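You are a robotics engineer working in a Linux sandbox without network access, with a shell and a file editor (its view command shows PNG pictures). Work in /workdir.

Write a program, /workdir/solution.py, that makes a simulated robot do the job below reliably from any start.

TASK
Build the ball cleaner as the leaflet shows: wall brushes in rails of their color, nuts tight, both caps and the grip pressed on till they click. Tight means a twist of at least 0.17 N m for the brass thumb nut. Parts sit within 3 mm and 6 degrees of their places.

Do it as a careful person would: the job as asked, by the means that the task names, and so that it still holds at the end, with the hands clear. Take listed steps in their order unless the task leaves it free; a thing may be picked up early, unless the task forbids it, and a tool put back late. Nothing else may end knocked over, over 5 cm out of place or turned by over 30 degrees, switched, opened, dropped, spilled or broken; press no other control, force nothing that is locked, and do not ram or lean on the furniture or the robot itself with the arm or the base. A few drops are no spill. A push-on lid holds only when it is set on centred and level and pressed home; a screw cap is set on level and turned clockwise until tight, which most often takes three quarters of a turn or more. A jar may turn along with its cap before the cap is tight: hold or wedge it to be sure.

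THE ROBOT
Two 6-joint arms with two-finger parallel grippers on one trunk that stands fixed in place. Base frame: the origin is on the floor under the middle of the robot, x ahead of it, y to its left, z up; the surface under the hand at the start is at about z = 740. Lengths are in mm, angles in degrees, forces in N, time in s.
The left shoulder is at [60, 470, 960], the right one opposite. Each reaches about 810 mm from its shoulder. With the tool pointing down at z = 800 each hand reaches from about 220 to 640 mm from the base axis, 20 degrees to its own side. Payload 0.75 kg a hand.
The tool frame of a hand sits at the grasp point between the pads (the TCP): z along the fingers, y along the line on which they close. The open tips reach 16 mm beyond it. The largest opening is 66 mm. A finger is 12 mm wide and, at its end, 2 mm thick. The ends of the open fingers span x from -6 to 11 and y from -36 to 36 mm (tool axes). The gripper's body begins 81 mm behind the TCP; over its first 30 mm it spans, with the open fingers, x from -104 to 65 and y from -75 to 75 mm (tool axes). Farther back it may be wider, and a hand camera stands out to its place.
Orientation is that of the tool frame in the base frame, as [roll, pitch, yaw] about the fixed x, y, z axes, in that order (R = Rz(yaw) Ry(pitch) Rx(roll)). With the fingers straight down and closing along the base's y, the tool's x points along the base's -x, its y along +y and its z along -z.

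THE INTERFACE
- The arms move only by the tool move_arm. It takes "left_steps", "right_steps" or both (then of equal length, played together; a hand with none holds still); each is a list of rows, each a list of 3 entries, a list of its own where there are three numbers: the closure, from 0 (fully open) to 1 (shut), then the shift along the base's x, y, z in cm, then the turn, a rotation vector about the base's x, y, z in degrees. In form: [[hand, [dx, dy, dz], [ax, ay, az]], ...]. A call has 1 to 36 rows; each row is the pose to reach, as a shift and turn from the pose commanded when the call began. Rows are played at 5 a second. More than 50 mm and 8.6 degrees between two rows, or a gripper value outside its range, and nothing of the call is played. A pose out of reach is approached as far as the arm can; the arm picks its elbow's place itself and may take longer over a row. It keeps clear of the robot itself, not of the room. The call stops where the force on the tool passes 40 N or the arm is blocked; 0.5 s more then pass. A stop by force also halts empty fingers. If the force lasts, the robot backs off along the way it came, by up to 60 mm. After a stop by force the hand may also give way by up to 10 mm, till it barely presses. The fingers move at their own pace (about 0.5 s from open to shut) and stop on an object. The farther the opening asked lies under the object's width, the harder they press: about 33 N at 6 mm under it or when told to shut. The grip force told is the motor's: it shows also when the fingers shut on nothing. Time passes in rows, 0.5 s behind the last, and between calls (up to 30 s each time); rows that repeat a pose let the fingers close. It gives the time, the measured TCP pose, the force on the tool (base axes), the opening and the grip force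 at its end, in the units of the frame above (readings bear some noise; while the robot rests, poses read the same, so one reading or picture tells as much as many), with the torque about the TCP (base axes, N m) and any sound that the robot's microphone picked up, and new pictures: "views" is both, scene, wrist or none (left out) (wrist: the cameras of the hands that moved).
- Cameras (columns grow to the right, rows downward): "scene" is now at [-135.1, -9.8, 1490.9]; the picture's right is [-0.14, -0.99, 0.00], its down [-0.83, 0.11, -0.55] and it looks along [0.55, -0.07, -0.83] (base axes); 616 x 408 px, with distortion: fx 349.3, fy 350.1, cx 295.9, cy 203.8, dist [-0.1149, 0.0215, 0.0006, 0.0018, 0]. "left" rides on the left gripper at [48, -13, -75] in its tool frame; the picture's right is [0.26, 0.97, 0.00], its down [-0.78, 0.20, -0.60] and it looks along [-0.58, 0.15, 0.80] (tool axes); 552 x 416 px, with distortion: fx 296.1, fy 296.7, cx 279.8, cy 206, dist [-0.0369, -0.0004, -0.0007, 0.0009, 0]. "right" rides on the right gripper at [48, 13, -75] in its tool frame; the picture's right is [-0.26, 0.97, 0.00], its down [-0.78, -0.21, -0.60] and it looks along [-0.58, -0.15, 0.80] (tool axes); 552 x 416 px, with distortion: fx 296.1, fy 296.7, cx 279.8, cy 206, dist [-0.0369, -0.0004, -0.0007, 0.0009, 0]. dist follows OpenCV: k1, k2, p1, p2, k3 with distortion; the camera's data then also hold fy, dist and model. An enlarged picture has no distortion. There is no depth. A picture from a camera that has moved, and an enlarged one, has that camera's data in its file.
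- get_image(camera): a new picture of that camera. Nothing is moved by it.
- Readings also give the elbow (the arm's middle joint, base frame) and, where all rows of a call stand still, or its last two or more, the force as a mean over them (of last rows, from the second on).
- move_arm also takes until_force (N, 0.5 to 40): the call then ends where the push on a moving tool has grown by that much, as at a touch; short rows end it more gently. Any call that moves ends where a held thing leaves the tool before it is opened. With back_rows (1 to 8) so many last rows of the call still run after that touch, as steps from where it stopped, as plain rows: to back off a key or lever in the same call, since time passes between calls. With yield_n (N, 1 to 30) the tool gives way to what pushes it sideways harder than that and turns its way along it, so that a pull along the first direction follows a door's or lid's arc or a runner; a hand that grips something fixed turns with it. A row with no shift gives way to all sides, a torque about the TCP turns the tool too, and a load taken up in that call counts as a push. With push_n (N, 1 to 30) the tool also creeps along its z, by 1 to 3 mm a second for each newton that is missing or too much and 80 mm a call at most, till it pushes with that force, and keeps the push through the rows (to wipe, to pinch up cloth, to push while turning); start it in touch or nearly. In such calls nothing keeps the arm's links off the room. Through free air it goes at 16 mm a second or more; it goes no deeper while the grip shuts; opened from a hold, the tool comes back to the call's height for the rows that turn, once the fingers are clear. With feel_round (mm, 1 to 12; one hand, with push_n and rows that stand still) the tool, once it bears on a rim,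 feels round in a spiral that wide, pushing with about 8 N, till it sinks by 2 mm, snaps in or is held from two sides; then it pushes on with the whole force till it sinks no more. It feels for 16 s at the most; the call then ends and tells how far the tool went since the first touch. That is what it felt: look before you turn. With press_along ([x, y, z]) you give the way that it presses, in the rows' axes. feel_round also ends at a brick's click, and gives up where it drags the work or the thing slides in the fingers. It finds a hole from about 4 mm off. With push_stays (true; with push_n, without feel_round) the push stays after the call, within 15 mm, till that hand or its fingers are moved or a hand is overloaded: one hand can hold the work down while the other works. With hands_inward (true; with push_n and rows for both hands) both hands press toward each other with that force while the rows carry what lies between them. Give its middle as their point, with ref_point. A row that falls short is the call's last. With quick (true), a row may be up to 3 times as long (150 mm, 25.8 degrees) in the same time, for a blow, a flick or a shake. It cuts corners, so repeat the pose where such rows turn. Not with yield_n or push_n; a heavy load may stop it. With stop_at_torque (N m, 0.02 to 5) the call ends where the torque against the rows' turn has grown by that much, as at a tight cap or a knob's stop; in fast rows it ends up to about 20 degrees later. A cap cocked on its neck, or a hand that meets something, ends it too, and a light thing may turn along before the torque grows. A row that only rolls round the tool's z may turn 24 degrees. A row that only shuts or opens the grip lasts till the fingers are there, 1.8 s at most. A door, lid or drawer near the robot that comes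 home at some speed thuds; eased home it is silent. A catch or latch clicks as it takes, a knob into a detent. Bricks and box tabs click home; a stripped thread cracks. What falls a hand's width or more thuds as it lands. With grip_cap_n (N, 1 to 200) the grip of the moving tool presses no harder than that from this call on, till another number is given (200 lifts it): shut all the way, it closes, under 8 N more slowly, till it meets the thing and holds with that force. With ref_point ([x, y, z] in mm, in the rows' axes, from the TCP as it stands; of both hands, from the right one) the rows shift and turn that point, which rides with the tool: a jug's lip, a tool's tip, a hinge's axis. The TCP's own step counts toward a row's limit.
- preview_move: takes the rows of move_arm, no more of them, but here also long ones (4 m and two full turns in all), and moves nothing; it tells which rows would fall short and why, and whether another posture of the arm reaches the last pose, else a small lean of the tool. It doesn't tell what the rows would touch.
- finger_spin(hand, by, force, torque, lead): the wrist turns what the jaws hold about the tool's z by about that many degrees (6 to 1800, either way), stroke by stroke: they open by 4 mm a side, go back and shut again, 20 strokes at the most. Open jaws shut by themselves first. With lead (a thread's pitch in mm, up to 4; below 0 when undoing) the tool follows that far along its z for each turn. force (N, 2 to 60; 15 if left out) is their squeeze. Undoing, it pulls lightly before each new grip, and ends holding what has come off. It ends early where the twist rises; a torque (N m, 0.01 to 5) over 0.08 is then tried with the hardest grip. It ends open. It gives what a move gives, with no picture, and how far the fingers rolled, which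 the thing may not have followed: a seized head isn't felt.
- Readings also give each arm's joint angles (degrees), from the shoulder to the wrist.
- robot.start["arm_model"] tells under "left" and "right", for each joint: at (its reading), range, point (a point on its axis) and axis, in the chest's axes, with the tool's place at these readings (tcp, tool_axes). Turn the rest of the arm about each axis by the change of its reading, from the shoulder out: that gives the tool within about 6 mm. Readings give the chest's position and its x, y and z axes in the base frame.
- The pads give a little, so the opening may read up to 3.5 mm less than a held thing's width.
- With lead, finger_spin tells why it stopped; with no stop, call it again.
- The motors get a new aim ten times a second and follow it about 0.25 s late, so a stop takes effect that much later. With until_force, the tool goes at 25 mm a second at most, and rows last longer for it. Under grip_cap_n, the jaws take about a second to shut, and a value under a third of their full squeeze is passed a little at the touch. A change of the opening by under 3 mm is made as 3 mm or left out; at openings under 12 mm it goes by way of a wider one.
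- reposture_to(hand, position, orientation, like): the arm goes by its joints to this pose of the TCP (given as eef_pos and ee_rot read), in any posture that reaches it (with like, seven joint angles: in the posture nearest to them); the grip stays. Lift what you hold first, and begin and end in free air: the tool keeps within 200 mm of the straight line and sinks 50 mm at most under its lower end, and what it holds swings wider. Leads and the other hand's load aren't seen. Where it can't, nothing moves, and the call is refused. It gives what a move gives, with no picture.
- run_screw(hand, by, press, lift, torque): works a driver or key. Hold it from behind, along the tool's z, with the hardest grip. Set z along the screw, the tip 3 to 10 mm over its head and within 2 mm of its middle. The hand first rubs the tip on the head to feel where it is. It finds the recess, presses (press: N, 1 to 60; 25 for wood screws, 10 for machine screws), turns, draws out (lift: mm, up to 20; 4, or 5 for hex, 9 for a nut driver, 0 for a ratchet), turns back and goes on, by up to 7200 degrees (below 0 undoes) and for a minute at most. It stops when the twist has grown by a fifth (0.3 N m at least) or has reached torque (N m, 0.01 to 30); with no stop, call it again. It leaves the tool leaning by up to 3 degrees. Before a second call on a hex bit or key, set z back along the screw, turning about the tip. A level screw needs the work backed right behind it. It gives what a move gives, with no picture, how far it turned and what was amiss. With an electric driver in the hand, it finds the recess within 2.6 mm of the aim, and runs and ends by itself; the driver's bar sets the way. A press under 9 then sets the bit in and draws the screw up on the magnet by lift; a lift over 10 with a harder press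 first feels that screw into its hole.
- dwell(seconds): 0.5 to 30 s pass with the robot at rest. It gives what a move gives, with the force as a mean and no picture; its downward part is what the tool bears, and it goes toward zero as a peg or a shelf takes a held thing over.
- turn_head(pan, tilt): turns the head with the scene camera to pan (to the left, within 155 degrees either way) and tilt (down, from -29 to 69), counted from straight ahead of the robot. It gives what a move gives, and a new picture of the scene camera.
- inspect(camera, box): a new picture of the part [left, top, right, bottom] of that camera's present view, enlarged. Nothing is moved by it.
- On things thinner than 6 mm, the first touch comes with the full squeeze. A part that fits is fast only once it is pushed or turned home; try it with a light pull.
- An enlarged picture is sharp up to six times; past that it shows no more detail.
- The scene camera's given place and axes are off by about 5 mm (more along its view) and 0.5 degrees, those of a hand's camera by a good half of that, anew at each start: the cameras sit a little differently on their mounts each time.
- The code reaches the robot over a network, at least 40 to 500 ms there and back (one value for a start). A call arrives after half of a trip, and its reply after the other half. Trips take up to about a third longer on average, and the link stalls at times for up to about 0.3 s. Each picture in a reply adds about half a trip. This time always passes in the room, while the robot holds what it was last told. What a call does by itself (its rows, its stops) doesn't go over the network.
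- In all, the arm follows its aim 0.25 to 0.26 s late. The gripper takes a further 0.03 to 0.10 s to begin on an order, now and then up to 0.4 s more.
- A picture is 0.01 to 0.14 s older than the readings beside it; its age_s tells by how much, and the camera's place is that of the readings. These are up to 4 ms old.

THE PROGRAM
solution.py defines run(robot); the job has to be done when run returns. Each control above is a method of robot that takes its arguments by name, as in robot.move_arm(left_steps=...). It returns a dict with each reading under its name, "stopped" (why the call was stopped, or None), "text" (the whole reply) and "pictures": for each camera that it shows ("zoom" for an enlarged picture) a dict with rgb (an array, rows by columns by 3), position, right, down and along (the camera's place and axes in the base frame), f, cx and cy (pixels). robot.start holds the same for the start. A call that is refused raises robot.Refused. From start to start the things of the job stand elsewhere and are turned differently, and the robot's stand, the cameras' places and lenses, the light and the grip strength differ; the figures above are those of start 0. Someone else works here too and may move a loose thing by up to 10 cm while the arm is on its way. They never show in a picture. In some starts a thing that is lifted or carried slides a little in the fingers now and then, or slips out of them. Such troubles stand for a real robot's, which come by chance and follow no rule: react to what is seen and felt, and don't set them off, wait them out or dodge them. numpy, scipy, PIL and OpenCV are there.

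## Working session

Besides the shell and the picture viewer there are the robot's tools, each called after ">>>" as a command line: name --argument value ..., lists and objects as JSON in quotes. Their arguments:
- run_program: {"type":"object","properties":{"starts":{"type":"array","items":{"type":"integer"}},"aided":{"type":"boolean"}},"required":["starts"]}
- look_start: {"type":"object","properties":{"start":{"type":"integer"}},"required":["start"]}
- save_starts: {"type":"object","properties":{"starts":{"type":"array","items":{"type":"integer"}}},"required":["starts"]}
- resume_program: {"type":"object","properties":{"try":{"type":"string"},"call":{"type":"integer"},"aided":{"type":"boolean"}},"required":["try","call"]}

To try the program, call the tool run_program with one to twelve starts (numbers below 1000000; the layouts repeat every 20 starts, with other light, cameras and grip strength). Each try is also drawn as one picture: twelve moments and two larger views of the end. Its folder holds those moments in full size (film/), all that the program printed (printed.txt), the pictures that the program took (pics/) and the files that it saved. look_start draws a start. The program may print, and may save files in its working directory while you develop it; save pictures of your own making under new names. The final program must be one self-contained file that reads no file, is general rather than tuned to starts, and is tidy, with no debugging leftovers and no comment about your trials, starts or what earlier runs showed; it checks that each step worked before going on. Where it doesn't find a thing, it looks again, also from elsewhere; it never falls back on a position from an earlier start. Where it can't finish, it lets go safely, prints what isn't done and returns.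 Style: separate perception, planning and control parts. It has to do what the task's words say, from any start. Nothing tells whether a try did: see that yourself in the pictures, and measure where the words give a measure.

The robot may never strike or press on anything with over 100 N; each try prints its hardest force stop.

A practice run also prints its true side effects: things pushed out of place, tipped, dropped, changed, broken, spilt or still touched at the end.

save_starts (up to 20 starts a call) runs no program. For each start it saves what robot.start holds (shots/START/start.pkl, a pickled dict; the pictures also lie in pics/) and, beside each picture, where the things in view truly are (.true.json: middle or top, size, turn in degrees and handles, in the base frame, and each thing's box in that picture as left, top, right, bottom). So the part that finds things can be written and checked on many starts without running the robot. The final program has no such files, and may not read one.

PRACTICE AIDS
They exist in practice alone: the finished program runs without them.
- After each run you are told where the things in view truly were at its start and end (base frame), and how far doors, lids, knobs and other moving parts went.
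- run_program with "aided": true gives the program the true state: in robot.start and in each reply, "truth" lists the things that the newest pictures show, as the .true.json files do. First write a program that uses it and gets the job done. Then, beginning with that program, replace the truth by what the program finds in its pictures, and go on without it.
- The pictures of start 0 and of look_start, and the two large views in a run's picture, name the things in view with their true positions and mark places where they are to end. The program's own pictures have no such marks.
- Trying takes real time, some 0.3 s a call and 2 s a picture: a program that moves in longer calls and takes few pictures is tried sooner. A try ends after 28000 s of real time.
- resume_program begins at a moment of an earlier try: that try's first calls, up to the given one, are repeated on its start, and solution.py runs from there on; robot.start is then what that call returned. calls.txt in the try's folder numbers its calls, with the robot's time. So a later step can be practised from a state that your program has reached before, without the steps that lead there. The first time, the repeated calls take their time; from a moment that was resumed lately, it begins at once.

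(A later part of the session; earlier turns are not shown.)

>>> run_program --starts '[0,1,2,3,4,5,6,7,8,9,10,11]' --aided true

```text
start 0: the program ran to its end; ended at 477 s after 258 calls; force stops 6, the hardest at 47 N; side effects: none; picture: runs/017_start0/film.png
truly, at the start (base frame, mm): ball cleaner tub middle [515.0, 11.0, 791.0], turned -94.0 degrees; round floor brush middle [605.0, 362.0, 761.0], turned -90.0 degrees; red wall brush middle [460.0, 185.0, 779.0], turned -90.0 degrees; red wall brush middle [600.0, 185.0, 779.0], turned -90.0 degrees; blue wall brush middle [530.0, 185.0, 779.0], turned -90.0 degrees; blue wall brush middle [670.0, 185.0, 779.0], turned -90.0 degrees; paddle rotor middle [473.0, 291.0, 793.0], turned -30.0 degrees; seal ring middle [615.0, 362.0, 763.0], turned -90.0 degrees; teal bushing middle [472.0, 405.0, 758.0], turned -90.0 degrees; ball cleaner lid middle [615.0, -342.0, 769.0], turned -90.0 degrees; crank arm middle [465.0, -275.0, 767.0], turned -90.0 degrees; brass thumb nut middle [675.0, -155.0, 757.0], turned -90.0 degrees; brass thumb nut middle [610.0, -155.0, 757.0], turned -90.0 degrees; brass thumb nut middle [545.0, -155.0, 757.0], turned -90.0 degrees; green port cap middle [472.0, -168.0, 755.0], turned -90.0 degrees; black shaft cap middle [530.0, -218.0, 757.0], turned -90.0 degrees
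truly, at the end (base frame, mm): ball cleaner tub middle [320.0, -144.0, 796.0], turned -143.0 degrees; round floor brush middle [605.0, 362.0, 761.0], turned -90.0 degrees; red wall brush middle [460.0, 185.0, 779.0], turned -90.0 degrees; red wall brush middle [600.0, 185.0, 779.0], turned -90.0 degrees; blue wall brush middle [530.0, 185.0, 779.0], turned -90.0 degrees; blue wall brush middle [670.0, 185.0, 779.0], turned -90.0 degrees; paddle rotor middle [473.0, 291.0, 793.0], turned -30.0 degrees; seal ring middle [323.0, -152.0, 825.0], turned -142.0 degrees; teal bushing middle [472.0, 405.0, 758.0], turned -90.0 degrees; ball cleaner lid middle [323.0, -151.0, 836.0], turned -142.0 degrees; crank arm middle [467.0, -266.0, 767.0], turned -91.0 degrees; brass thumb nut middle [370.0, -212.0, 844.0], turned -162.0 degrees; brass thumb nut middle [393.0, -336.0, 748.0], turned -8.0 degrees; brass thumb nut middle [549.0, -148.0, 757.0], turned -91.0 degrees; green port cap middle [476.0, -160.0, 755.0], turned -91.0 degrees; black shaft cap middle [533.0, -211.0, 757.0], turned -91.0 degrees
Trouble: the fingers missed the nut.
Trouble: the tub is not where it was.
Trouble: a move was stopped: stopped in row 4 (right hand): the force on the tool passed its limit at 40 N (the readings are from after the stop); the commanded pose is now the measured one.
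Trouble: a move was stopped: stopped in row 5 (right hand): the force on the tool passed its limit at 40 N (the readings are from after the stop); the commanded pose is now the measured one.
Trouble: a move was stopped: stopped in row 5 (right hand): the force on the tool passed its limit at 40 N (the readings are from after the stop); the commanded pose is now the measured one.
Trouble: a move was stopped: stopped in row 8 (right hand): the force on the tool passed its limit at 40 N (the readings are from after the stop); the commanded pose is now the measured one.
Trouble: a move was stopped: stopped in row 6 (right hand): the force on the tool passed its limit at 47 N (the readings are from after the stop); the commanded pose is now the measured one.
Trouble: a move was stopped: stopped in row 6 (right hand): the force on the tool passed its limit at 47 N (the readings are from after the stop); the commanded pose is now the measured one.
Trouble: the tub is not where it was.
Trouble: the tub is not in sight.
Trouble: the tub is not in sight.
Trouble: the tub is not in sight.
Trouble: the tub is not in sight.
Trouble: the lid is not in sight.
Trouble: the lid is not in sight.
Trouble: the lid is not in sight.
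Trouble: the lid is not in sight.
Trouble: the lid is not in sight.
Trouble: the nut is not where it was.
Trouble: the nut is not where it was.
Trouble: the nut is not where it was.
Trouble: the tub is not in sight.
Trouble: the tub is not in sight.
Trouble: the tub is not in sight.
Trouble: the tub is not in sight.
Trouble: the tub is not in sight.
Trouble: the nut is not where it was.
Trouble: the nut is not where it was.
Trouble: the nut is not where it was.

start 1: the program ran to its end; ended at 460 s after 254 calls; force stops 6, the hardest at 58 N; side effects: none; picture: runs/017_start1/film.png
truly, at the start (base frame, mm): ball cleaner tub middle [493.0, 20.0, 791.0], turned -96.0 degrees; round floor brush middle [605.0, 362.0, 761.0], turned -90.0 degrees; red wall brush middle [460.0, 185.0, 779.0], turned -90.0 degrees; red wall brush middle [600.0, 185.0, 779.0], turned -90.0 degrees; blue wall brush middle [530.0, 185.0, 779.0], turned -90.0 degrees; blue wall brush middle [670.0, 185.0, 779.0], turned -90.0 degrees; paddle rotor middle [473.0, 291.0, 793.0], turned -30.0 degrees; seal ring middle [615.0, 362.0, 763.0], turned -90.0 degrees; teal bushing middle [472.0, 405.0, 758.0], turned -90.0 degrees; ball cleaner lid middle [615.0, -342.0, 769.0], turned -90.0 degrees; crank arm middle [465.0, -275.0, 767.0], turned -90.0 degrees; brass thumb nut middle [675.0, -155.0, 757.0], turned -90.0 degrees; brass thumb nut middle [610.0, -155.0, 757.0], turned -90.0 degrees; brass thumb nut middle [545.0, -155.0, 757.0], turned -90.0 degrees; green port cap middle [472.0, -168.0, 755.0], turned -90.0 degrees; black shaft cap middle [530.0, -218.0, 757.0], turned -90.0 degrees
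truly, at the end (base frame, mm): ball cleaner tub middle [319.0, -138.0, 794.0], turned -139.0 degrees; round floor brush middle [605.0, 362.0, 761.0], turned -90.0 degrees; red wall brush middle [460.0, 185.0, 779.0], turned -90.0 degrees; red wall brush middle [600.0, 185.0, 779.0], turned -90.0 degrees; blue wall brush middle [530.0, 185.0, 779.0], turned -90.0 degrees; blue wall brush middle [670.0, 185.0, 779.0], turned -90.0 degrees; paddle rotor middle [473.0, 291.0, 793.0], turned -30.0 degrees; seal ring middle [324.0, -145.0, 824.0], turned -139.0 degrees; teal bushing middle [472.0, 405.0, 758.0], turned -90.0 degrees; ball cleaner lid middle [324.0, -144.0, 835.0], turned -140.0 degrees; crank arm middle [477.0, -305.0, 767.0], turned -87.0 degrees; brass thumb nut middle [374.0, -203.0, 842.0], turned -75.0 degrees; brass thumb nut middle [333.0, -358.0, 748.0], turned -12.0 degrees; brass thumb nut middle [552.0, -182.0, 757.0], turned -87.0 degrees; green port cap middle [480.0, -199.0, 755.0], turned -87.0 degrees; black shaft cap middle [540.0, -246.0, 757.0], turned -87.0 degrees
Trouble: the fingers missed the nut.
Trouble: the tub is not where it was.
Trouble: a move was stopped: stopped in row 4 (right hand): the force on the tool passed its limit at 40 N (the readings are from after the stop); the commanded pose is now the measured one.
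Trouble: a move was stopped: stopped in row 6 (right hand): the force on the tool passed its limit at 40 N (the readings are from after the stop); the commanded pose is now the measured one.
Trouble: a move was stopped: stopped in row 5 (right hand): the force on the tool passed its limit at 40 N (the readings are from after the stop); the commanded pose is now the measured one.
Trouble: a move was stopped: stopped in row 8 (right hand): the force on the tool passed its limit at 40 N (the readings are from after the stop); the commanded pose is now the measured one.
Trouble: a move was stopped: stopped in row 6 (right hand): the force on the tool passed its limit at 58 N (the readings are from after the stop); the commanded pose is now the measured one.
Trouble: a move was stopped: stopped in row 7 (right hand): the force on the tool passed its limit at 58 N (the readings are from after the stop); the commanded pose is now the measured one.
Trouble: the tub is not where it was.
Trouble: the tub is not in sight.
Trouble: the tub is not in sight.
Trouble: the tub is not in sight.
Trouble: the tub is not in sight.
Trouble: the lid is not in sight.
Trouble: the lid is not in sight.
Trouble: the lid is not in sight.
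Trouble: the lid is not in sight.
Trouble: the lid is not in sight.
Trouble: the nut is not where it was.
Trouble: the nut is not where it was.
Trouble: the nut is not where it was.
Trouble: the tub is not in sight.
Trouble: the tub is not in sight.
Trouble: the tub is not in sight.
Trouble: the tub is not in sight.
Trouble: the tub is not in sight.
Trouble: the nut is not where it was.
Trouble: the nut is not where it was.
Trouble: the nut is not where it was.

start 2: the program ran to its end; ended at 581 s after 358 calls; force stops 0; side effects: none; picture: runs/017_start2/film.png
truly, at the start (base frame, mm): ball cleaner tub middle [500.0, -2.0, 791.0], turned -90.0 degrees; round floor brush middle [589.0, 373.0, 761.0], turned -89.0 degrees; red wall brush middle [448.0, 192.0, 779.0], turned -89.0 degrees; red wall brush middle [588.0, 196.0, 779.0], turned -89.0 degrees; blue wall brush middle [518.0, 194.0, 779.0], turned -89.0 degrees; blue wall brush middle [658.0, 198.0, 779.0], turned -89.0 degrees; paddle rotor middle [459.0, 299.0, 793.0], turned -29.0 degrees; seal ring middle [599.0, 373.0, 763.0], turned -89.0 degrees; teal bushing middle [455.0, 412.0, 758.0], turned -89.0 degrees; ball cleaner lid middle [615.0, -342.0, 769.0], turned -90.0 degrees; crank arm middle [465.0, -275.0, 767.0], turned -90.0 degrees; brass thumb nut middle [675.0, -155.0, 757.0], turned -90.0 degrees; brass thumb nut middle [610.0, -155.0, 757.0], turned -90.0 degrees; brass thumb nut middle [545.0, -155.0, 757.0], turned -90.0 degrees; green port cap middle [472.0, -168.0, 755.0], turned -90.0 degrees; black shaft cap middle [530.0, -218.0, 757.0], turned -90.0 degrees
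truly, at the end (base frame, mm): ball cleaner tub middle [316.0, -39.0, 791.0], turned -77.0 degrees; round floor brush middle [589.0, 373.0, 761.0], turned -89.0 degrees; red wall brush middle [448.0, 192.0, 779.0], turned -89.0 degrees; red wall brush middle [588.0, 196.0, 779.0], turned -89.0 degrees; blue wall brush middle [518.0, 194.0, 779.0], turned -89.0 degrees; blue wall brush middle [658.0, 198.0, 779.0], turned -89.0 degrees; paddle rotor middle [459.0, 299.0, 793.0], turned -29.0 degrees; seal ring middle [324.0, -37.0, 820.0], turned -77.0 degrees; teal bushing middle [455.0, 412.0, 758.0], turned -89.0 degrees; ball cleaner lid middle [324.0, -37.0, 831.0], turned -77.0 degrees; crank arm middle [463.0, -275.0, 767.0], turned -90.0 degrees; brass thumb nut middle [400.0, -20.0, 837.0], turned -47.0 degrees; brass thumb nut middle [303.0, -126.0, 837.0], turned -148.0 degrees; brass thumb nut middle [543.0, -156.0, 757.0], turned -90.0 degrees; green port cap middle [470.0, -169.0, 755.0], turned -90.0 degrees; black shaft cap middle [528.0, -219.0, 757.0], turned -90.0 degrees
Trouble: the fingers missed the nut.
Trouble: the fingers missed the nut.
Trouble: the fingers missed the nut.
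Trouble: the fingers missed the nut.
Trouble: the fingers missed the nut.
Trouble: the fingers missed the nut.
Trouble: the fingers missed the nut.
Trouble: the fingers missed the nut.

start 3: the program ran to its end; ended at 582 s after 379 calls; force stops 0; side effects: bw nut is still touched; bw nut does not stay where it was left; picture: runs/017_start3/film.png
truly, at the start (base frame, mm): ball cleaner tub middle [478.0, 12.0, 791.0], turned -92.0 degrees; round floor brush middle [602.0, 363.0, 761.0], turned -90.0 degrees; red wall brush middle [458.0, 186.0, 779.0], turned -90.0 degrees; red wall brush middle [598.0, 186.0, 779.0], turned -90.0 degrees; blue wall brush middle [528.0, 186.0, 779.0], turned -90.0 degrees; blue wall brush middle [668.0, 186.0, 779.0], turned -90.0 degrees; paddle rotor middle [471.0, 292.0, 793.0], turned -30.0 degrees; seal ring middle [613.0, 363.0, 763.0], turned -90.0 degrees; teal bushing middle [469.0, 406.0, 758.0], turned -90.0 degrees; ball cleaner lid middle [615.0, -342.0, 769.0], turned -90.0 degrees; crank arm middle [465.0, -275.0, 767.0], turned -90.0 degrees; brass thumb nut middle [675.0, -155.0, 757.0], turned -90.0 degrees; brass thumb nut middle [610.0, -155.0, 757.0], turned -90.0 degrees; brass thumb nut middle [545.0, -155.0, 757.0], turned -90.0 degrees; green port cap middle [472.0, -168.0, 755.0], turned -90.0 degrees; black shaft cap middle [530.0, -218.0, 757.0], turned -90.0 degrees
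truly, at the end (base frame, mm): ball cleaner tub middle [304.0, -59.0, 791.0], turned -92.0 degrees; round floor brush middle [602.0, 363.0, 761.0], turned -90.0 degrees; red wall brush middle [458.0, 185.0, 779.0], turned -90.0 degrees; red wall brush middle [598.0, 186.0, 779.0], turned -90.0 degrees; blue wall brush middle [528.0, 186.0, 779.0], turned -90.0 degrees; blue wall brush middle [668.0, 186.0, 779.0], turned -90.0 degrees; paddle rotor middle [470.0, 292.0, 793.0], turned -30.0 degrees; seal ring middle [313.0, -60.0, 820.0], turned -92.0 degrees; teal bushing middle [469.0, 406.0, 758.0], turned -90.0 degrees; ball cleaner lid middle [312.0, -59.0, 831.0], turned -93.0 degrees; crank arm middle [464.0, -275.0, 767.0], turned -90.0 degrees; brass thumb nut middle [389.0, -62.0, 837.0], turned -167.0 degrees; brass thumb nut middle [390.0, -61.0, 864.0], turned -54.0 degrees; brass thumb nut middle [544.0, -156.0, 757.0], turned -90.0 degrees; green port cap middle [471.0, -169.0, 755.0], turned -90.0 degrees; black shaft cap middle [529.0, -219.0, 757.0], turned -90.0 degrees
Trouble: the fingers missed the nut.
Trouble: the fingers missed the nut.
Trouble: the fingers missed the nut.
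Trouble: the fingers missed the nut.
Trouble: the fingers missed the nut.
Trouble: the nut does not go in.
Trouble: the nut does not go in.
Trouble: the nut does not go in.

start 4: the program ran to its end; ended at 493 s after 307 calls; force stops 0; side effects: none; picture: runs/017_start4/film.png
truly, at the start (base frame, mm): ball cleaner tub middle [488.0, -1.0, 791.0], turned -93.0 degrees; round floor brush middle [598.0, 347.0, 761.0], turned -91.0 degrees; red wall brush middle [451.0, 172.0, 779.0], turned -91.0 degrees; red wall brush middle [591.0, 170.0, 779.0], turned -91.0 degrees; blue wall brush middle [521.0, 171.0, 779.0], turned -91.0 degrees; blue wall brush middle [661.0, 170.0, 779.0], turned -91.0 degrees; paddle rotor middle [465.0, 278.0, 793.0], turned -31.0 degrees; seal ring middle [608.0, 347.0, 763.0], turned -91.0 degrees; teal bushing middle [465.0, 392.0, 758.0], turned -91.0 degrees; ball cleaner lid middle [615.0, -342.0, 769.0], turned -90.0 degrees; crank arm middle [465.0, -274.0, 767.0], turned -90.0 degrees; brass thumb nut middle [675.0, -155.0, 757.0], turned -90.0 degrees; brass thumb nut middle [610.0, -155.0, 757.0], turned -90.0 degrees; brass thumb nut middle [545.0, -155.0, 757.0], turned -90.0 degrees; green port cap middle [472.0, -168.0, 755.0], turned -90.0 degrees; black shaft cap middle [530.0, -218.0, 757.0], turned -90.0 degrees
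truly, at the end (base frame, mm): ball cleaner tub middle [285.0, -38.0, 791.0], turned -86.0 degrees; round floor brush middle [283.0, -38.0, 768.0], turned -125.0 degrees; red wall brush middle [450.0, 172.0, 779.0], turned -91.0 degrees; red wall brush middle [590.0, 170.0, 779.0], turned -91.0 degrees; blue wall brush middle [520.0, 171.0, 779.0], turned -91.0 degrees; blue wall brush middle [660.0, 169.0, 779.0], turned -91.0 degrees; paddle rotor middle [273.0, -40.0, 824.0], turned -89.0 degrees; seal ring middle [294.0, -37.0, 820.0], turned -86.0 degrees; teal bushing middle [283.0, -40.0, 833.0], turned -120.0 degrees; ball cleaner lid middle [293.0, -39.0, 831.0], turned -86.0 degrees; crank arm middle [283.0, -72.0, 864.0], turned -89.0 degrees; brass thumb nut middle [674.0, -156.0, 757.0], turned -90.0 degrees; brass thumb nut middle [609.0, -155.0, 757.0], turned -90.0 degrees; brass thumb nut middle [544.0, -155.0, 757.0], turned -90.0 degrees; green port cap middle [471.0, -168.0, 755.0], turned -90.0 degrees; black shaft cap middle [283.0, -42.0, 869.0], turned -51.0 degrees

start 5: the program ran to its end; ended at 385 s after 282 calls; force stops 0; side effects: none; picture: runs/017_start5/film.png
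truly, at the start (base frame, mm): ball cleaner tub middle [509.0, -1.0, 791.0], turned -93.0 degrees; round floor brush middle [605.0, 362.0, 761.0], turned -90.0 degrees; red wall brush middle [460.0, 185.0, 779.0], turned -90.0 degrees; red wall brush middle [600.0, 185.0, 779.0], turned -90.0 degrees; blue wall brush middle [530.0, 185.0, 779.0], turned -90.0 degrees; blue wall brush middle [670.0, 185.0, 779.0], turned -90.0 degrees; paddle rotor middle [473.0, 291.0, 793.0], turned -30.0 degrees; seal ring middle [615.0, 362.0, 763.0], turned -90.0 degrees; teal bushing middle [472.0, 405.0, 758.0], turned -90.0 degrees; ball cleaner lid middle [615.0, -342.0, 769.0], turned -90.0 degrees; crank arm middle [465.0, -275.0, 767.0], turned -90.0 degrees; brass thumb nut middle [675.0, -155.0, 757.0], turned -90.0 degrees; brass thumb nut middle [610.0, -155.0, 757.0], turned -90.0 degrees; brass thumb nut middle [545.0, -155.0, 757.0], turned -90.0 degrees; green port cap middle [472.0, -168.0, 755.0], turned -90.0 degrees; black shaft cap middle [530.0, -218.0, 757.0], turned -90.0 degrees
truly, at the end (base frame, mm): ball cleaner tub middle [298.0, -38.0, 791.0], turned -86.0 degrees; round floor brush middle [295.0, -38.0, 768.0], turned -125.0 degrees; red wall brush middle [459.0, 185.0, 779.0], turned -90.0 degrees; red wall brush middle [599.0, 185.0, 779.0], turned -90.0 degrees; blue wall brush middle [529.0, 185.0, 779.0], turned -90.0 degrees; blue wall brush middle [669.0, 185.0, 779.0], turned -90.0 degrees; paddle rotor middle [286.0, -41.0, 825.0], turned -86.0 degrees; seal ring middle [306.0, -37.0, 820.0], turned -86.0 degrees; teal bushing middle [296.0, -40.0, 833.0], turned -119.0 degrees; ball cleaner lid middle [306.0, -38.0, 831.0], turned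 -86.0 degrees; crank arm middle [298.0, -72.0, 864.0], turned -86.0 degrees; brass thumb nut middle [674.0, -155.0, 757.0], turned -90.0 degrees; brass thumb nut middle [609.0, -155.0, 757.0], turned -90.0 degrees; brass thumb nut middle [544.0, -155.0, 757.0], turned -90.0 degrees; green port cap middle [471.0, -168.0, 755.0], turned -90.0 degrees; black shaft cap middle [296.0, -42.0, 869.0], turned -47.0 degrees

start 6: the program ran to its end; ended at 420 s after 288 calls; force stops 0; side effects: none; picture: runs/017_start6/film.png
truly, at the start (base frame, mm): ball cleaner tub middle [519.0, 9.0, 791.0], turned -90.0 degrees; round floor brush middle [605.0, 362.0, 761.0], turned -90.0 degrees; red wall brush middle [460.0, 185.0, 779.0], turned -90.0 degrees; red wall brush middle [600.0, 185.0, 779.0], turned -90.0 degrees; blue wall brush middle [530.0, 185.0, 779.0], turned -90.0 degrees; blue wall brush middle [670.0, 185.0, 779.0], turned -90.0 degrees; paddle rotor middle [473.0, 291.0, 793.0], turned -30.0 degrees; seal ring middle [615.0, 362.0, 763.0], turned -90.0 degrees; teal bushing middle [472.0, 405.0, 758.0], turned -90.0 degrees; ball cleaner lid middle [615.0, -342.0, 769.0], turned -90.0 degrees; crank arm middle [465.0, -275.0, 767.0], turned -90.0 degrees; brass thumb nut middle [675.0, -155.0, 757.0], turned -90.0 degrees; brass thumb nut middle [610.0, -155.0, 757.0], turned -90.0 degrees; brass thumb nut middle [545.0, -155.0, 757.0], turned -90.0 degrees; green port cap middle [472.0, -168.0, 755.0], turned -90.0 degrees; black shaft cap middle [530.0, -218.0, 757.0], turned -90.0 degrees
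truly, at the end (base frame, mm): ball cleaner tub middle [291.0, -34.0, 791.0], turned -86.0 degrees; round floor brush middle [289.0, -34.0, 768.0], turned -144.0 degrees; red wall brush middle [460.0, 185.0, 779.0], turned -90.0 degrees; red wall brush middle [600.0, 185.0, 779.0], turned -90.0 degrees; blue wall brush middle [530.0, 185.0, 779.0], turned -90.0 degrees; blue wall brush middle [670.0, 185.0, 779.0], turned -90.0 degrees; paddle rotor middle [278.0, -37.0, 824.0], turned -85.0 degrees; seal ring middle [299.0, -34.0, 820.0], turned -86.0 degrees; teal bushing middle [288.0, -36.0, 833.0], turned 81.0 degrees; ball cleaner lid middle [298.0, -34.0, 831.0], turned -86.0 degrees; crank arm middle [290.0, -68.0, 864.0], turned -85.0 degrees; brass thumb nut middle [675.0, -155.0, 757.0], turned -90.0 degrees; brass thumb nut middle [610.0, -155.0, 757.0], turned -90.0 degrees; brass thumb nut middle [545.0, -155.0, 757.0], turned -90.0 degrees; green port cap middle [472.0, -168.0, 755.0], turned -90.0 degrees; black shaft cap middle [287.0, -38.0, 869.0], turned -45.0 degrees

start 7: the program ran to its end; ended at 441 s after 287 calls; force stops 0; side effects: none; picture: runs/017_start7/film.png
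truly, at the start (base frame, mm): ball cleaner tub middle [519.0, 3.0, 791.0], turned -82.0 degrees; round floor brush middle [605.0, 362.0, 761.0], turned -90.0 degrees; red wall brush middle [460.0, 185.0, 779.0], turned -90.0 degrees; red wall brush middle [600.0, 185.0, 779.0], turned -90.0 degrees; blue wall brush middle [530.0, 185.0, 779.0], turned -90.0 degrees; blue wall brush middle [670.0, 185.0, 779.0], turned -90.0 degrees; paddle rotor middle [473.0, 291.0, 793.0], turned -30.0 degrees; seal ring middle [615.0, 362.0, 763.0], turned -90.0 degrees; teal bushing middle [472.0, 405.0, 758.0], turned -90.0 degrees; ball cleaner lid middle [615.0, -342.0, 769.0], turned -90.0 degrees; crank arm middle [465.0, -275.0, 767.0], turned -90.0 degrees; brass thumb nut middle [675.0, -155.0, 757.0], turned -90.0 degrees; brass thumb nut middle [610.0, -155.0, 757.0], turned -90.0 degrees; brass thumb nut middle [545.0, -155.0, 757.0], turned -90.0 degrees; green port cap middle [472.0, -168.0, 755.0], turned -90.0 degrees; black shaft cap middle [530.0, -218.0, 757.0], turned -90.0 degrees
truly, at the end (base frame, mm): ball cleaner tub middle [279.0, -32.0, 791.0], turned -85.0 degrees; round floor brush middle [277.0, -33.0, 768.0], turned -144.0 degrees; red wall brush middle [458.0, 185.0, 779.0], turned -90.0 degrees; red wall brush middle [598.0, 185.0, 779.0], turned -90.0 degrees; blue wall brush middle [528.0, 185.0, 779.0], turned -90.0 degrees; blue wall brush middle [668.0, 185.0, 779.0], turned -90.0 degrees; paddle rotor middle [266.0, -35.0, 824.0], turned -86.0 degrees; seal ring middle [288.0, -32.0, 820.0], turned -85.0 degrees; teal bushing middle [277.0, -34.0, 833.0], turned -118.0 degrees; ball cleaner lid middle [287.0, -33.0, 831.0], turned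 -85.0 degrees; crank arm middle [278.0, -66.0, 864.0], turned -85.0 degrees; brass thumb nut middle [673.0, -157.0, 757.0], turned -90.0 degrees; brass thumb nut middle [608.0, -156.0, 757.0], turned -90.0 degrees; brass thumb nut middle [543.0, -156.0, 757.0], turned -90.0 degrees; green port cap middle [470.0, -169.0, 755.0], turned -90.0 degrees; black shaft cap middle [276.0, -37.0, 869.0], turned -46.0 degrees

start 8: the program ran to its end; ended at 426 s after 248 calls; force stops 0; side effects: none; picture: runs/017_start8/film.png
truly, at the start (base frame, mm): ball cleaner tub middle [530.0, 9.0, 791.0], turned -89.0 degrees; round floor brush middle [605.0, 362.0, 761.0], turned -90.0 degrees; red wall brush middle [460.0, 185.0, 779.0], turned -90.0 degrees; red wall brush middle [600.0, 185.0, 779.0], turned -90.0 degrees; blue wall brush middle [530.0, 185.0, 779.0], turned -90.0 degrees; blue wall brush middle [670.0, 185.0, 779.0], turned -90.0 degrees; paddle rotor middle [473.0, 291.0, 793.0], turned -30.0 degrees; seal ring middle [615.0, 362.0, 763.0], turned -90.0 degrees; teal bushing middle [472.0, 405.0, 758.0], turned -90.0 degrees; ball cleaner lid middle [615.0, -342.0, 769.0], turned -90.0 degrees; crank arm middle [465.0, -275.0, 767.0], turned -90.0 degrees; brass thumb nut middle [675.0, -155.0, 757.0], turned -90.0 degrees; brass thumb nut middle [610.0, -155.0, 757.0], turned -90.0 degrees; brass thumb nut middle [545.0, -155.0, 757.0], turned -90.0 degrees; green port cap middle [472.0, -168.0, 755.0], turned -90.0 degrees; black shaft cap middle [530.0, -218.0, 757.0], turned -90.0 degrees
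truly, at the end (base frame, mm): ball cleaner tub middle [296.0, -45.0, 791.0], turned -87.0 degrees; round floor brush middle [603.0, 363.0, 761.0], turned -90.0 degrees; red wall brush middle [250.0, -6.0, 786.0], turned 48.0 degrees; red wall brush middle [336.0, -83.0, 786.0], turned -132.0 degrees; blue wall brush middle [255.0, -88.0, 786.0], turned 139.0 degrees; blue wall brush middle [692.0, 126.0, 752.0], turned -85.0 degrees; paddle rotor middle [283.0, -45.0, 822.0], turned -86.0 degrees; seal ring middle [614.0, 363.0, 763.0], turned -90.0 degrees; teal bushing middle [471.0, 407.0, 758.0], turned -90.0 degrees; ball cleaner lid middle [615.0, -342.0, 769.0], turned -90.0 degrees; crank arm middle [465.0, -275.0, 767.0], turned -90.0 degrees; brass thumb nut middle [675.0, -155.0, 757.0], turned -90.0 degrees; brass thumb nut middle [610.0, -155.0, 757.0], turned -90.0 degrees; brass thumb nut middle [545.0, -155.0, 757.0], turned -90.0 degrees; green port cap middle [472.0, -168.0, 755.0], turned -90.0 degrees; black shaft cap middle [530.0, -218.0, 757.0], turned -90.0 degrees
Trouble: the red wall brush was let go.
Trouble: the blue wall brush was let go.
Trouble: the rotor was let go.
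Trouble: a move was stopped: out of reach.

start 9: the program ran to its end; ended at 300 s after 202 calls; force stops 0; side effects: none; picture: runs/017_start9/film.png
truly, at the start (base frame, mm): ball cleaner tub middle [479.0, 21.0, 791.0], turned -90.0 degrees; round floor brush middle [605.0, 362.0, 761.0], turned -90.0 degrees; red wall brush middle [460.0, 185.0, 779.0], turned -90.0 degrees; red wall brush middle [600.0, 185.0, 779.0], turned -90.0 degrees; blue wall brush middle [530.0, 185.0, 779.0], turned -90.0 degrees; blue wall brush middle [670.0, 185.0, 779.0], turned -90.0 degrees; paddle rotor middle [473.0, 291.0, 793.0], turned -30.0 degrees; seal ring middle [615.0, 362.0, 763.0], turned -90.0 degrees; teal bushing middle [472.0, 405.0, 758.0], turned -90.0 degrees; ball cleaner lid middle [615.0, -342.0, 769.0], turned -90.0 degrees; crank arm middle [465.0, -275.0, 767.0], turned -90.0 degrees; brass thumb nut middle [675.0, -155.0, 757.0], turned -90.0 degrees; brass thumb nut middle [610.0, -155.0, 757.0], turned -90.0 degrees; brass thumb nut middle [545.0, -155.0, 757.0], turned -90.0 degrees; green port cap middle [472.0, -168.0, 755.0], turned -90.0 degrees; black shaft cap middle [530.0, -218.0, 757.0], turned -90.0 degrees
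truly, at the end (base frame, mm): ball cleaner tub middle [296.0, -40.0, 791.0], turned -86.0 degrees; round floor brush middle [605.0, 362.0, 761.0], turned -90.0 degrees; red wall brush middle [460.0, 185.0, 779.0], turned -90.0 degrees; red wall brush middle [600.0, 185.0, 779.0], turned -90.0 degrees; blue wall brush middle [530.0, 185.0, 779.0], turned -90.0 degrees; blue wall brush middle [670.0, 185.0, 779.0], turned -90.0 degrees; paddle rotor middle [473.0, 291.0, 793.0], turned -30.0 degrees; seal ring middle [305.0, -40.0, 820.0], turned -86.0 degrees; teal bushing middle [472.0, 405.0, 758.0], turned -90.0 degrees; ball cleaner lid middle [305.0, -39.0, 831.0], turned -87.0 degrees; crank arm middle [461.0, -278.0, 767.0], turned -90.0 degrees; brass thumb nut middle [382.0, -34.0, 843.0], turned -132.0 degrees; brass thumb nut middle [269.0, -124.0, 843.0], turned -87.0 degrees; brass thumb nut middle [259.0, 41.0, 843.0], turned -66.0 degrees; green port cap middle [468.0, -171.0, 755.0], turned -90.0 degrees; black shaft cap middle [526.0, -221.0, 757.0], turned -90.0 degrees
Trouble: the nut was let go.
Trouble: the nut was let go.
Trouble: the nut was let go.

start 10: the program ran to its end; ended at 392 s after 261 calls; force stops 0; side effects: none; picture: runs/017_start10/film.png
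truly, at the start (base frame, mm): ball cleaner tub middle [543.0, 1.0, 791.0], turned -87.0 degrees; round floor brush middle [598.0, 347.0, 761.0], turned -92.0 degrees; red wall brush middle [447.0, 174.0, 779.0], turned -92.0 degrees; red wall brush middle [587.0, 170.0, 779.0], turned -92.0 degrees; blue wall brush middle [517.0, 172.0, 779.0], turned -92.0 degrees; blue wall brush middle [657.0, 168.0, 779.0], turned -92.0 degrees; paddle rotor middle [463.0, 280.0, 793.0], turned -32.0 degrees; seal ring middle [608.0, 347.0, 763.0], turned -92.0 degrees; teal bushing middle [466.0, 394.0, 758.0], turned -92.0 degrees; ball cleaner lid middle [615.0, -342.0, 769.0], turned -90.0 degrees; crank arm middle [465.0, -275.0, 767.0], turned -90.0 degrees; brass thumb nut middle [675.0, -155.0, 757.0], turned -90.0 degrees; brass thumb nut middle [610.0, -155.0, 757.0], turned -90.0 degrees; brass thumb nut middle [545.0, -155.0, 757.0], turned -90.0 degrees; green port cap middle [472.0, -168.0, 755.0], turned -90.0 degrees; black shaft cap middle [530.0, -218.0, 757.0], turned -90.0 degrees
truly, at the end (base frame, mm): ball cleaner tub middle [289.0, -39.0, 791.0], turned -86.0 degrees; round floor brush middle [287.0, -39.0, 768.0], turned 174.0 degrees; red wall brush middle [447.0, 174.0, 779.0], turned -92.0 degrees; red wall brush middle [587.0, 171.0, 779.0], turned -92.0 degrees; blue wall brush middle [517.0, 172.0, 779.0], turned -92.0 degrees; blue wall brush middle [657.0, 169.0, 779.0], turned -92.0 degrees; paddle rotor middle [463.0, 280.0, 793.0], turned -32.0 degrees; seal ring middle [298.0, -38.0, 820.0], turned -86.0 degrees; teal bushing middle [288.0, -40.0, 832.0], turned -86.0 degrees; ball cleaner lid middle [298.0, -39.0, 831.0], turned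 -86.0 degrees; crank arm middle [464.0, -274.0, 767.0], turned -90.0 degrees; brass thumb nut middle [675.0, -156.0, 757.0], turned -90.0 degrees; brass thumb nut middle [610.0, -155.0, 757.0], turned -90.0 degrees; brass thumb nut middle [545.0, -155.0, 757.0], turned -90.0 degrees; green port cap middle [242.0, -43.0, 839.0], turned -69.0 degrees; black shaft cap middle [529.0, -218.0, 757.0], turned -90.0 degrees
Trouble: the floor brush was let go.
Trouble: the seal ring was let go.
Trouble: the lid was let go.
Trouble: the port cap was let go.
Trouble: the bushing was let go.

start 11: the program ran to its end; ended at 581 s after 412 calls; force stops 0; side effects: bw tip is still touched; picture: runs/017_start11/film.png
truly, at the start (base frame, mm): ball cleaner tub middle [531.0, -4.0, 791.0], turned -91.0 degrees; round floor brush middle [589.0, 373.0, 761.0], turned -89.0 degrees; red wall brush middle [448.0, 193.0, 779.0], turned -89.0 degrees; red wall brush middle [588.0, 196.0, 779.0], turned -89.0 degrees; blue wall brush middle [518.0, 195.0, 779.0], turned -89.0 degrees; blue wall brush middle [658.0, 198.0, 779.0], turned -89.0 degrees; paddle rotor middle [459.0, 300.0, 793.0], turned -29.0 degrees; seal ring middle [599.0, 373.0, 763.0], turned -89.0 degrees; teal bushing middle [455.0, 414.0, 758.0], turned -89.0 degrees; ball cleaner lid middle [615.0, -342.0, 769.0], turned -90.0 degrees; crank arm middle [465.0, -274.0, 767.0], turned -90.0 degrees; brass thumb nut middle [675.0, -155.0, 757.0], turned -90.0 degrees; brass thumb nut middle [610.0, -155.0, 757.0], turned -90.0 degrees; brass thumb nut middle [545.0, -155.0, 757.0], turned -90.0 degrees; green port cap middle [472.0, -168.0, 755.0], turned -90.0 degrees; black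 shaft cap middle [530.0, -218.0, 757.0], turned -90.0 degrees
truly, at the end (base frame, mm): ball cleaner tub middle [286.0, -32.0, 791.0], turned -88.0 degrees; round floor brush middle [284.0, -32.0, 768.0], turned -126.0 degrees; red wall brush middle [446.0, 193.0, 779.0], turned -89.0 degrees; red wall brush middle [586.0, 197.0, 779.0], turned -89.0 degrees; blue wall brush middle [516.0, 195.0, 779.0], turned -89.0 degrees; blue wall brush middle [656.0, 198.0, 779.0], turned -89.0 degrees; paddle rotor middle [274.0, -34.0, 824.0], turned -93.0 degrees; seal ring middle [598.0, 373.0, 763.0], turned -89.0 degrees; teal bushing middle [454.0, 414.0, 758.0], turned -89.0 degrees; ball cleaner lid middle [614.0, -348.0, 769.0], turned -88.0 degrees; crank arm middle [282.0, -67.0, 863.0], turned -93.0 degrees; brass thumb nut middle [668.0, -159.0, 757.0], turned -88.0 degrees; brass thumb nut middle [603.0, -161.0, 757.0], turned -88.0 degrees; brass thumb nut middle [539.0, -163.0, 757.0], turned -88.0 degrees; green port cap middle [466.0, -178.0, 755.0], turned -88.0 degrees; black shaft cap middle [329.0, -539.0, 956.0], turned -65.0 degrees
Trouble: the rotor was let go.
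Trouble: the crank was let go.
Trouble: the grip was let go.
Trouble: the grip does not go in.
Trouble: the grip is not where it was.
Trouble: the shaft cap was let go.
Trouble: the shaft cap does not go in.
```

```bash
cd /workdir; grep -v '  fit ' runs/017_start0/say.txt | awk '/APPROACH nut/{f=1} f' | head -110 | cut -c1-230
```

```text
[83 161.2] ===== APPROACH nut right [ 0.  0. 11.] yaw -160 lean 34 tilt 34 w 25 at [ 678. -150.  749.]
[84 166.7] move r by [ 430.1 -115.   -61.6] off [ 3.9 -2.5  5.2] Fz 1.7 w 43.3
[86 169.2] move r by [ -4.9   8.2 -30.1] off [-2.1  3.6 -1.2] Fz 3.1 w 43.3
[87 170.4] move r by [ 2.1 -3.8  1.2] off [-0.7  2.  -1.9] Fz -4.1 w 43.3
[88 171.6] move r by [ 0.7 -2.   1.9] off [-1.8  1.2 -2.3] Fz -1.9 w 43.3
[90 173.8] move r by [  2.3  -1.1 -16.1] off [0.4 2.  1.6] Fz 2.3 w 43.3
[91 175.1] move r by [-0.4 -2.  -1.6] off [0.  1.3 0.9] Fz -0.7 w 43.3
[92 176.3] move r by [-0.  -1.3 -0.9] off [-0.5 -0.1  0.6] Fz 3.1 w 43.3
[93 177.9] grip right 0 -> 22.2 33.1 [-8.  -4.8  1.5]
[94 179.6] move r by [ 0. -0. 28.] off [-3.  -1.3 -9.2] Fz -4.5 w 22.2
[95 179.6]   in hand [-0.6 -0.2  0.1 -0.1 -0.3 -0. ]
[96 184.0] move r by [-301.4  122.8  106.8] off [2.3 1.2 4.6] Fz -1.7 w 22.2
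[99 187.2] move r by [ -1.6  -1.6 -30.6] off [-0.5 -1.4  0.3] Fz 2.6 w 22.2
[102 189.7] move r by [ 0.5  1.4 -3.7] off [-0.2 -0.   1. ] Fz 1.2 w 22.2
[102 189.7]   before lower [ 0.1  0.  18.5 -0.   0.2  0. ] aside [0. 0.]
[103 191.1] move r by [ 0.2  0.  -7. ] off [-0.3  0.1  1.8] Fz 4.0 w 22.2 C
[104 192.6] move r by [ 0.3 -0.1 -7. ] off [-0.8  0.1 -0.5] Fz 2.2 w 22.2 C
[105 193.8] move r by [ 0.8 -0.1 -1.8] off [-0.7  0.3  1.8] Fz 3.8 w 22.2 C
[105 193.8]   LOWERED nut [-0.7  0.3  5.8] [ 0.  -0.  -0.3] F [-4.2 -2.9  3.8]
[106 195.4] grip right 33 -> 33.2 0.0 [-2.  -2.7  2.1]
[107 197.1] move r by [ 0.  -0.  24.9] off [-0.1 -1.  -0.4] Fz -4.6 w 33.2
[108 197.1]   RELEASED nut [ 0.   0.1  0.3 -0.3  0.7 -0. ]
[108 197.1]    TRUTH nut [88.3 -0.5 94.5] -22.0 {'tilt': 0, 'foot_top_z': [835.0, 852.0]}
[108 197.1] ===== APPROACH nut right [ 2.  3. 12.] yaw -120 lean 0 tilt 1 w 25 at [375. -27. 828.]
[109 200.8] move r by [ 2.   0.5 18.1] off [-1.1 -0.  -0.8] Fz -0.7 w 43.3
[111 203.2] move r by [  4.3   0.1 -26.5] off [0.1 0.9 1.1] Fz 2.6 w 43.3
[113 206.7]   ROLL to -160  J7 -159.2 aim -160.0 pos [381.3 -24.9 866.6] F [-3.6 -5.5  1. ] T [ 0.07 -0.04 -0.05] w 35.3 0.1
[115 208.8] move r by [ -1.5   1.8 -12.5] off [-0.4  0.4 -0.3] Fz 2.7 w 35.3
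[116 214.1]   ROLL to 160  J7 159.4 aim 160.0 pos [377.5 -24.7 852.3] F [ 3.4  4.9 -4.5] T [-0.07 -0.01  0.1 ] w 24.1 11.6
[117 218.3]   ROLL to -160  J7 -159.6 aim -160.0 pos [377.3 -25.4 853.3] F [ 2.2  3.5 -2.1] T [-0.02 -0.01 -0.03] w 35.1 0.1
[119 220.2] move r by [ 1.1 -0.1  1.6] off [ 0.4 -0.2 -0.3] Fz -2.0 w 35.1
[120 225.5]   ROLL to 160  J7 159.2 aim 160.0 pos [377.5 -24.3 854.3] F [ 0.2 -0.7  2.7] T [-0.05  0.03  0.13] w 22.6 12.4
[121 230.1]   ROLL to -160  J7 -159.2 aim -160.0 pos [376.  -27.  849.2] F [-3.4 -4.8 -0.2] T [ 0.06 -0.07 -0.04] w 34.6 0.1
[123 232.3] move r by [2.6 1.6 5.4] off [0.1 0.  0. ] Fz -2.5 w 34.6
[124 237.5]   ROLL to 160  J7 159.2 aim 160.0 pos [377.4 -24.1 854.3] F [-1.2 -2.8  0.8] T [ 0.1  -0.05  0.1 ] w 22.6 11.6
[125 241.9]   ROLL to -160  J7 -159.0 aim -160.0 pos [377.4 -25.1 853.7] F [-0.4 -0.2  0.3] T [ 0.03 -0.06 -0.08] w 34.6 0.0
[127 243.9] move r by [1.3 0.  0.6] off [-1.6 -0.   0.5] Fz -0.5 w 34.6
[128 245.1] move r by [ 1.6  0.  -0.5] off [-0.5 -0.6  0. ] Fz -0.2 w 34.6
[129 250.0]   ROLL to 160  J7 159.5 aim 160.0 pos [377.7 -23.5 853.3] F [-2.  -2.9 -4.2] T [-0.06  0.01  0.11] w 22.6 12.3
[130 254.4]   ROLL to -160  J7 -159.1 aim -160.0 pos [377.  -24.1 853.4] F [ 0.3  1.2 -0.4] T [-0.11 -0.01 -0.07] w 34.6 0.0
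[132 256.4] move r by [ 1.9 -1.   0.2] off [-0.7  0.7  0.1] Fz 0.9 w 34.6
[133 257.6] move r by [ 0.7 -0.7 -0.1] off [ 0.4 -0.3  0. ] Fz 0.0 w 34.6
[134 262.4]   ROLL to 160  J7 159.5 aim 160.0 pos [377.7 -24.  852.6] F [ 3.4  3.8 -0.2] T [-0.04 -0.09  0.09] w 22.6 12.4
[135 266.7]   ROLL to -160  J7 -158.9 aim -160.0 pos [377.1 -25.1 852.3] F [-1.3 -1.3 -0.5] T [ 0.05 -0.12 -0.08] w 34.6 0.0
[137 268.6] move r by [1.8 0.1 0.8] off [-0.8 -0.  -0.3] Fz -0.7 w 34.6
[138 270.0] move r by [0.8 0.  0.3] off [0.4 1.7 4.5] Fz 0.0 w 34.6
[139 275.3]   ROLL to 160  J7 159.8 aim 160.0 pos [377.9 -22.  851. ] F [-1.1 -0.2  0.5] T [0.08 0.01 0.1 ] w 22.6 11.6
[140 279.8]   ROLL to -160  J7 -158.8 aim -160.0 pos [378.6 -26.7 846.6] F [0.5 1.  0.9] T [ 0.03 -0.01 -0.05] w 34.8 0.0
[142 281.7] move r by [0.1 1.9 5.2] off [ 0.3 -0.6 -1. ] Fz -1.6 w 34.8
[143 282.9] move r by [-0.3  0.6  1.1] off [-0.2 -1.1 -2.2] Fz -2.2 w 34.8
[144 288.6]   ROLL to 160  J7 159.7 aim 160.0 pos [379.2 -20.9 849.9] F [ 2.   3.  -0.3] T [0.   0.06 0.23] w 22.0 12.8
[145 293.1]   ROLL to -160  J7 -158.9 aim -160.0 pos [378.5 -23.  849.2] F [-1.2 -1.5  0.9] T [ 0.05  0.02 -0.08] w 35.1 0.0
[147 295.0] move r by [ 0.1 -4.9  2.1] off [-0.  -0.4 -1.7] Fz -1.3 w 35.1
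[148 296.3] move r by [0.  0.4 1.7] off [-0.5 -1.4 -1.1] Fz -2.9 w 35.1
[149 299.9]    >> move_arm stopped in row 9 (right hand): the held thing left the tool; the commanded pose is now the measured one || stopped in row 9 (right hand): the held thing left the tool; the commanded pose is now the measu
[149 299.9]   ROLL to 160 STOP J7 -30.5 aim -30.6 pos [381.7 -38.8 849.5] F [0.9 0.  0.4] T [-0.04  0.06 -0.03] w 0.0 24.0
[149 299.9] MISHAP the fingers missed the nut
[150 305.0] move r by [ -38.8 -501.   121.5] off [ 3.5 -2.3  2.3] Fz 0.4 w 0.0
[154 306.3] SURVEY 1s missing ['nut'] board [ 571. -277.  740.] -179; board [569. 306. 741.] 1; tub [291. -33. 741.] 6; floor brush [605. 369. 750.] 1; rotor [478. 306. 749.] 60; red wall brush [466. 190. 749.] 1; blue wall brush 
[159 306.3]   SIGHT nut 1.29 [373. -22. 837.] y-0 t0 | 1.29 [378. -23. 832.] y179 t90 | 1.28 [383. -23. 825.] y-0 t0 | 1.27 [379. -23. 829.] y-11 t0
[159 306.3]   HUNT nut [378. -26.] True [373.6 -21.8 836.1] tilt 3 4s
[159 306.3]     TRUE {'name': 'brass thumb nut', 'centre': [378.0, -26.0, 837.0], 'size': [25.0, 25.0, 17.0], 'yaw': -130.0, 'tilt': 0, 'foot_top_z': [829.0, 846.0]}
[159 306.3]     TRUE {'name': 'brass thumb nut', 'centre': [543.0, -156.0, 757.0], 'size': [25.0, 25.0, 17.0], 'yaw': -90.0, 'tilt': 0, 'foot_top_z': [749.0, 766.0]}
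[159 306.3] ===== APPROACH nut right [ 0.  0. 11.] yaw 40 lean 0 tilt 3 w 25 at [374. -22. 836.]
[160 320.3] move r by [ 30.  521.8 -71.8] off [-0.9  0.3 -2.6] Fz -0.9 w 42.8
[162 322.5] move r by [  6.8   1.6 -28.2] off [-0.5  0.4 -1. ] Fz 1.3 w 42.8
[164 324.7] move r by [  0.8   0.3 -18.1] off [-0.1 -0.4 -0.4] Fz 1.8 w 42.8
[165 326.3] grip right 0 -> 23.9 33.8 [-4.8 -6.2  1.4]
[166 328.0] move r by [-0.  0. 28.] off [ -3.2  -4.5 -19.2] Fz -14.7 w 24.1
[167 328.0]   in hand [ 1.2  0.6  0.9 -0.2 -2.5  0.3]
[168 330.1] move r by [ 4.9  2.8 35.7] off [-8.4  1.8 -8.9] Fz -13.6 w 24.7
[170 330.1] MISHAP the tub is not where it was
[171 333.0]    >> move_arm stopped in row 4 (right hand): the force on the tool passed its limit at 40 N (the readings are from after the stop); the commanded pose is now the measured one || stopped in row 4 (right hand): the forc
[171 333.0] move r by [ -31.  -519.8   82.8] off [ 66.  480.8 -97.5] Fz -7.1 w 24.1
[171 333.0] MISHAP a move was stopped: stopped in row 4 (right hand): the force on the tool passed its limit at 40 N (the readings are from after the stop); the commanded pose is now the measured one
[172 334.8]    >> move_arm stopped in row 5 (right hand): the force on the tool passed its limit at 40 N (the readings are from after the stop); the commanded pose is now the measured one || stopped in row 5 (right hand): the forc
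[172 334.8] move r by [ -66.1 -481.    97.7] off [  78.5  424.1 -112.7] Fz 2.5 w 22.6
[172 334.8] MISHAP a move was stopped: stopped in row 5 (right hand): the force on the tool passed its limit at 40 N (the readings are from after the stop); the commanded pose is now the measured one
[173 336.5]    >> move_arm stopped in row 5 (right hand): the force on the tool passed its limit at 40 N (the readings are from after the stop); the commanded pose is now the measured one || stopped in row 5 (right hand): the forc
[173 336.5] move r by [ -78.7 -424.1  112.9] off [  79.4  407.9 -111.8] Fz -1.6 w 22.2
[173 336.5] MISHAP a move was stopped: stopped in row 5 (right hand): the force on the tool passed its limit at 40 N (the readings are from after the stop); the commanded pose is now the measured one
[173 336.5] HALT a move was stopped: stopped in row 5 (right hand): the force on the tool passed its limit at 40 N (the readings are from after the stop); the commanded pose is now the measured one
[173 336.5] GIVEN UP a move was stopped: stopped in row 5 (right hand): the force on the tool passed its limit at 40 N (the readings are from after the stop); the commanded pose is now the measured one
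[173 336.5]   SET DOWN nut [ 370. -200.  741.] tilt 0
[174 338.9]    >> move_arm stopped in row 8 (right hand): the force on the tool passed its limit at 40 N (the readings are from after the stop); the commanded pose is now the measured one || stopped in row 8 (right hand): the forc
[174 338.9] move r by [-46.9 -64.3 -71.7] off [ 6.9 -2.2 65.2] Fz -2.2 w 22.4
[174 338.9] MISHAP a move was stopped: stopped in row 8 (right hand): the force on the tool passed its limit at 40 N (the readings are from after the stop); the commanded pose is now the measured one
[174 338.9]   SET DOWN nut [ 370. -200.  741.] tilt 0
[175 341.0]    >> move_arm stopped in row 6 (right hand): the force on the tool passed its limit at 47 N (the readings are from after the stop); the commanded pose is now the measured one || stopped in row 6 (right hand): the forc
[175 341.0] move r by [ -7.3   1.9 -64.6] off [  3.  -10.3  64.9] Fz -0.4 w 22.2
[175 341.0] MISHAP a move was stopped: stopped in row 6 (right hand): the force on the tool passed its limit at 47 N (the readings are from after the stop); the commanded pose is now the measured one
[175 341.0]   SET DOWN nut [ 370. -200.  741.] tilt 0
[176 343.1]    >> move_arm stopped in row 6 (right hand): the force on the tool passed its limit at 47 N (the readings are from after the stop); the commanded pose is now the measured one || stopped in row 6 (right hand): the forc
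[176 343.1] move r by [ -3.   10.3 -64.8] off [ 4.4 -9.7 64.5] Fz -0.6 w 22.4
[176 343.1] MISHAP a move was stopped: stopped in row 6 (right hand): the force on the tool passed its limit at 47 N (the readings are from after the stop); the commanded pose is now the measured one
[176 343.1] ===== APPROACH nut right [ 0.  0. 11.] yaw -160 lean 18 tilt 18 w 25 at [ 611. -151.  750.]
[177 346.6] move r by [230.9  55.  -36.3] off [ 1.  -0.  -0.1] Fz 1.5 w 43.3
[179 348.9] move r by [  5.5  10.  -23. ] off [0.1 0.6 0.4] Fz 1.1 w 43.3
[181 351.2] move r by [  0.9  -0.2 -18. ] off [-0.6  0.8 -1.1] Fz 3.1 w 43.3
[182 352.4] move r by [ 0.5 -1.   1.1] off [0.5 1.3 2. ] Fz -3.1 w 43.3
[183 353.6] move r by [-0.6 -1.4 -2. ] off [0.  0.2 1.5] Fz 0.4 w 43.3
[184 355.3] grip right 0 -> 22.4 32.4 [8.1 5.8 2.5]
[185 356.9] move r by [-0. -0. 28.] off [-1.8 -0.9 -6.1] Fz -4.5 w 22.4
[186 356.9]   in hand [ 0.3  0.1 -1.1  0.8 -1.7 -0.2]
[187 361.0] move r by [-233.7  125.7  105.3] off [0.8 0.7 0.7] Fz -1.7 w 22.4
[189 361.0] MISHAP the tub is not where it was
[190 367.2] move r by [ -38.9 -524.3   69. ] off [-1.  -0.6  2.8] Fz -0.4 w 22.4
[195 368.6] SURVEY 1s missing ['tub'] board [ 580. -265.  740.] 179; board [571. 311. 741.] 1; floor brush [606. 374. 750.] 1; rotor [479. 310. 749.] 61; red wall brush [468. 194. 749.] 2; blue wall brush [679. 197. 750.] 3; red w
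[195 368.6] MISHAP the tub is not in sight
[196 373.5]   SIGHT tub -0.34 [ 328. -137.  741.] y39 t0 | -0.36 [ 316. -129.  741.] y91 t0 | -0.39 [ 318. -123.  741.] y1 t0 | -0.39 [ 319. -146.  741.] y-180 t0
```

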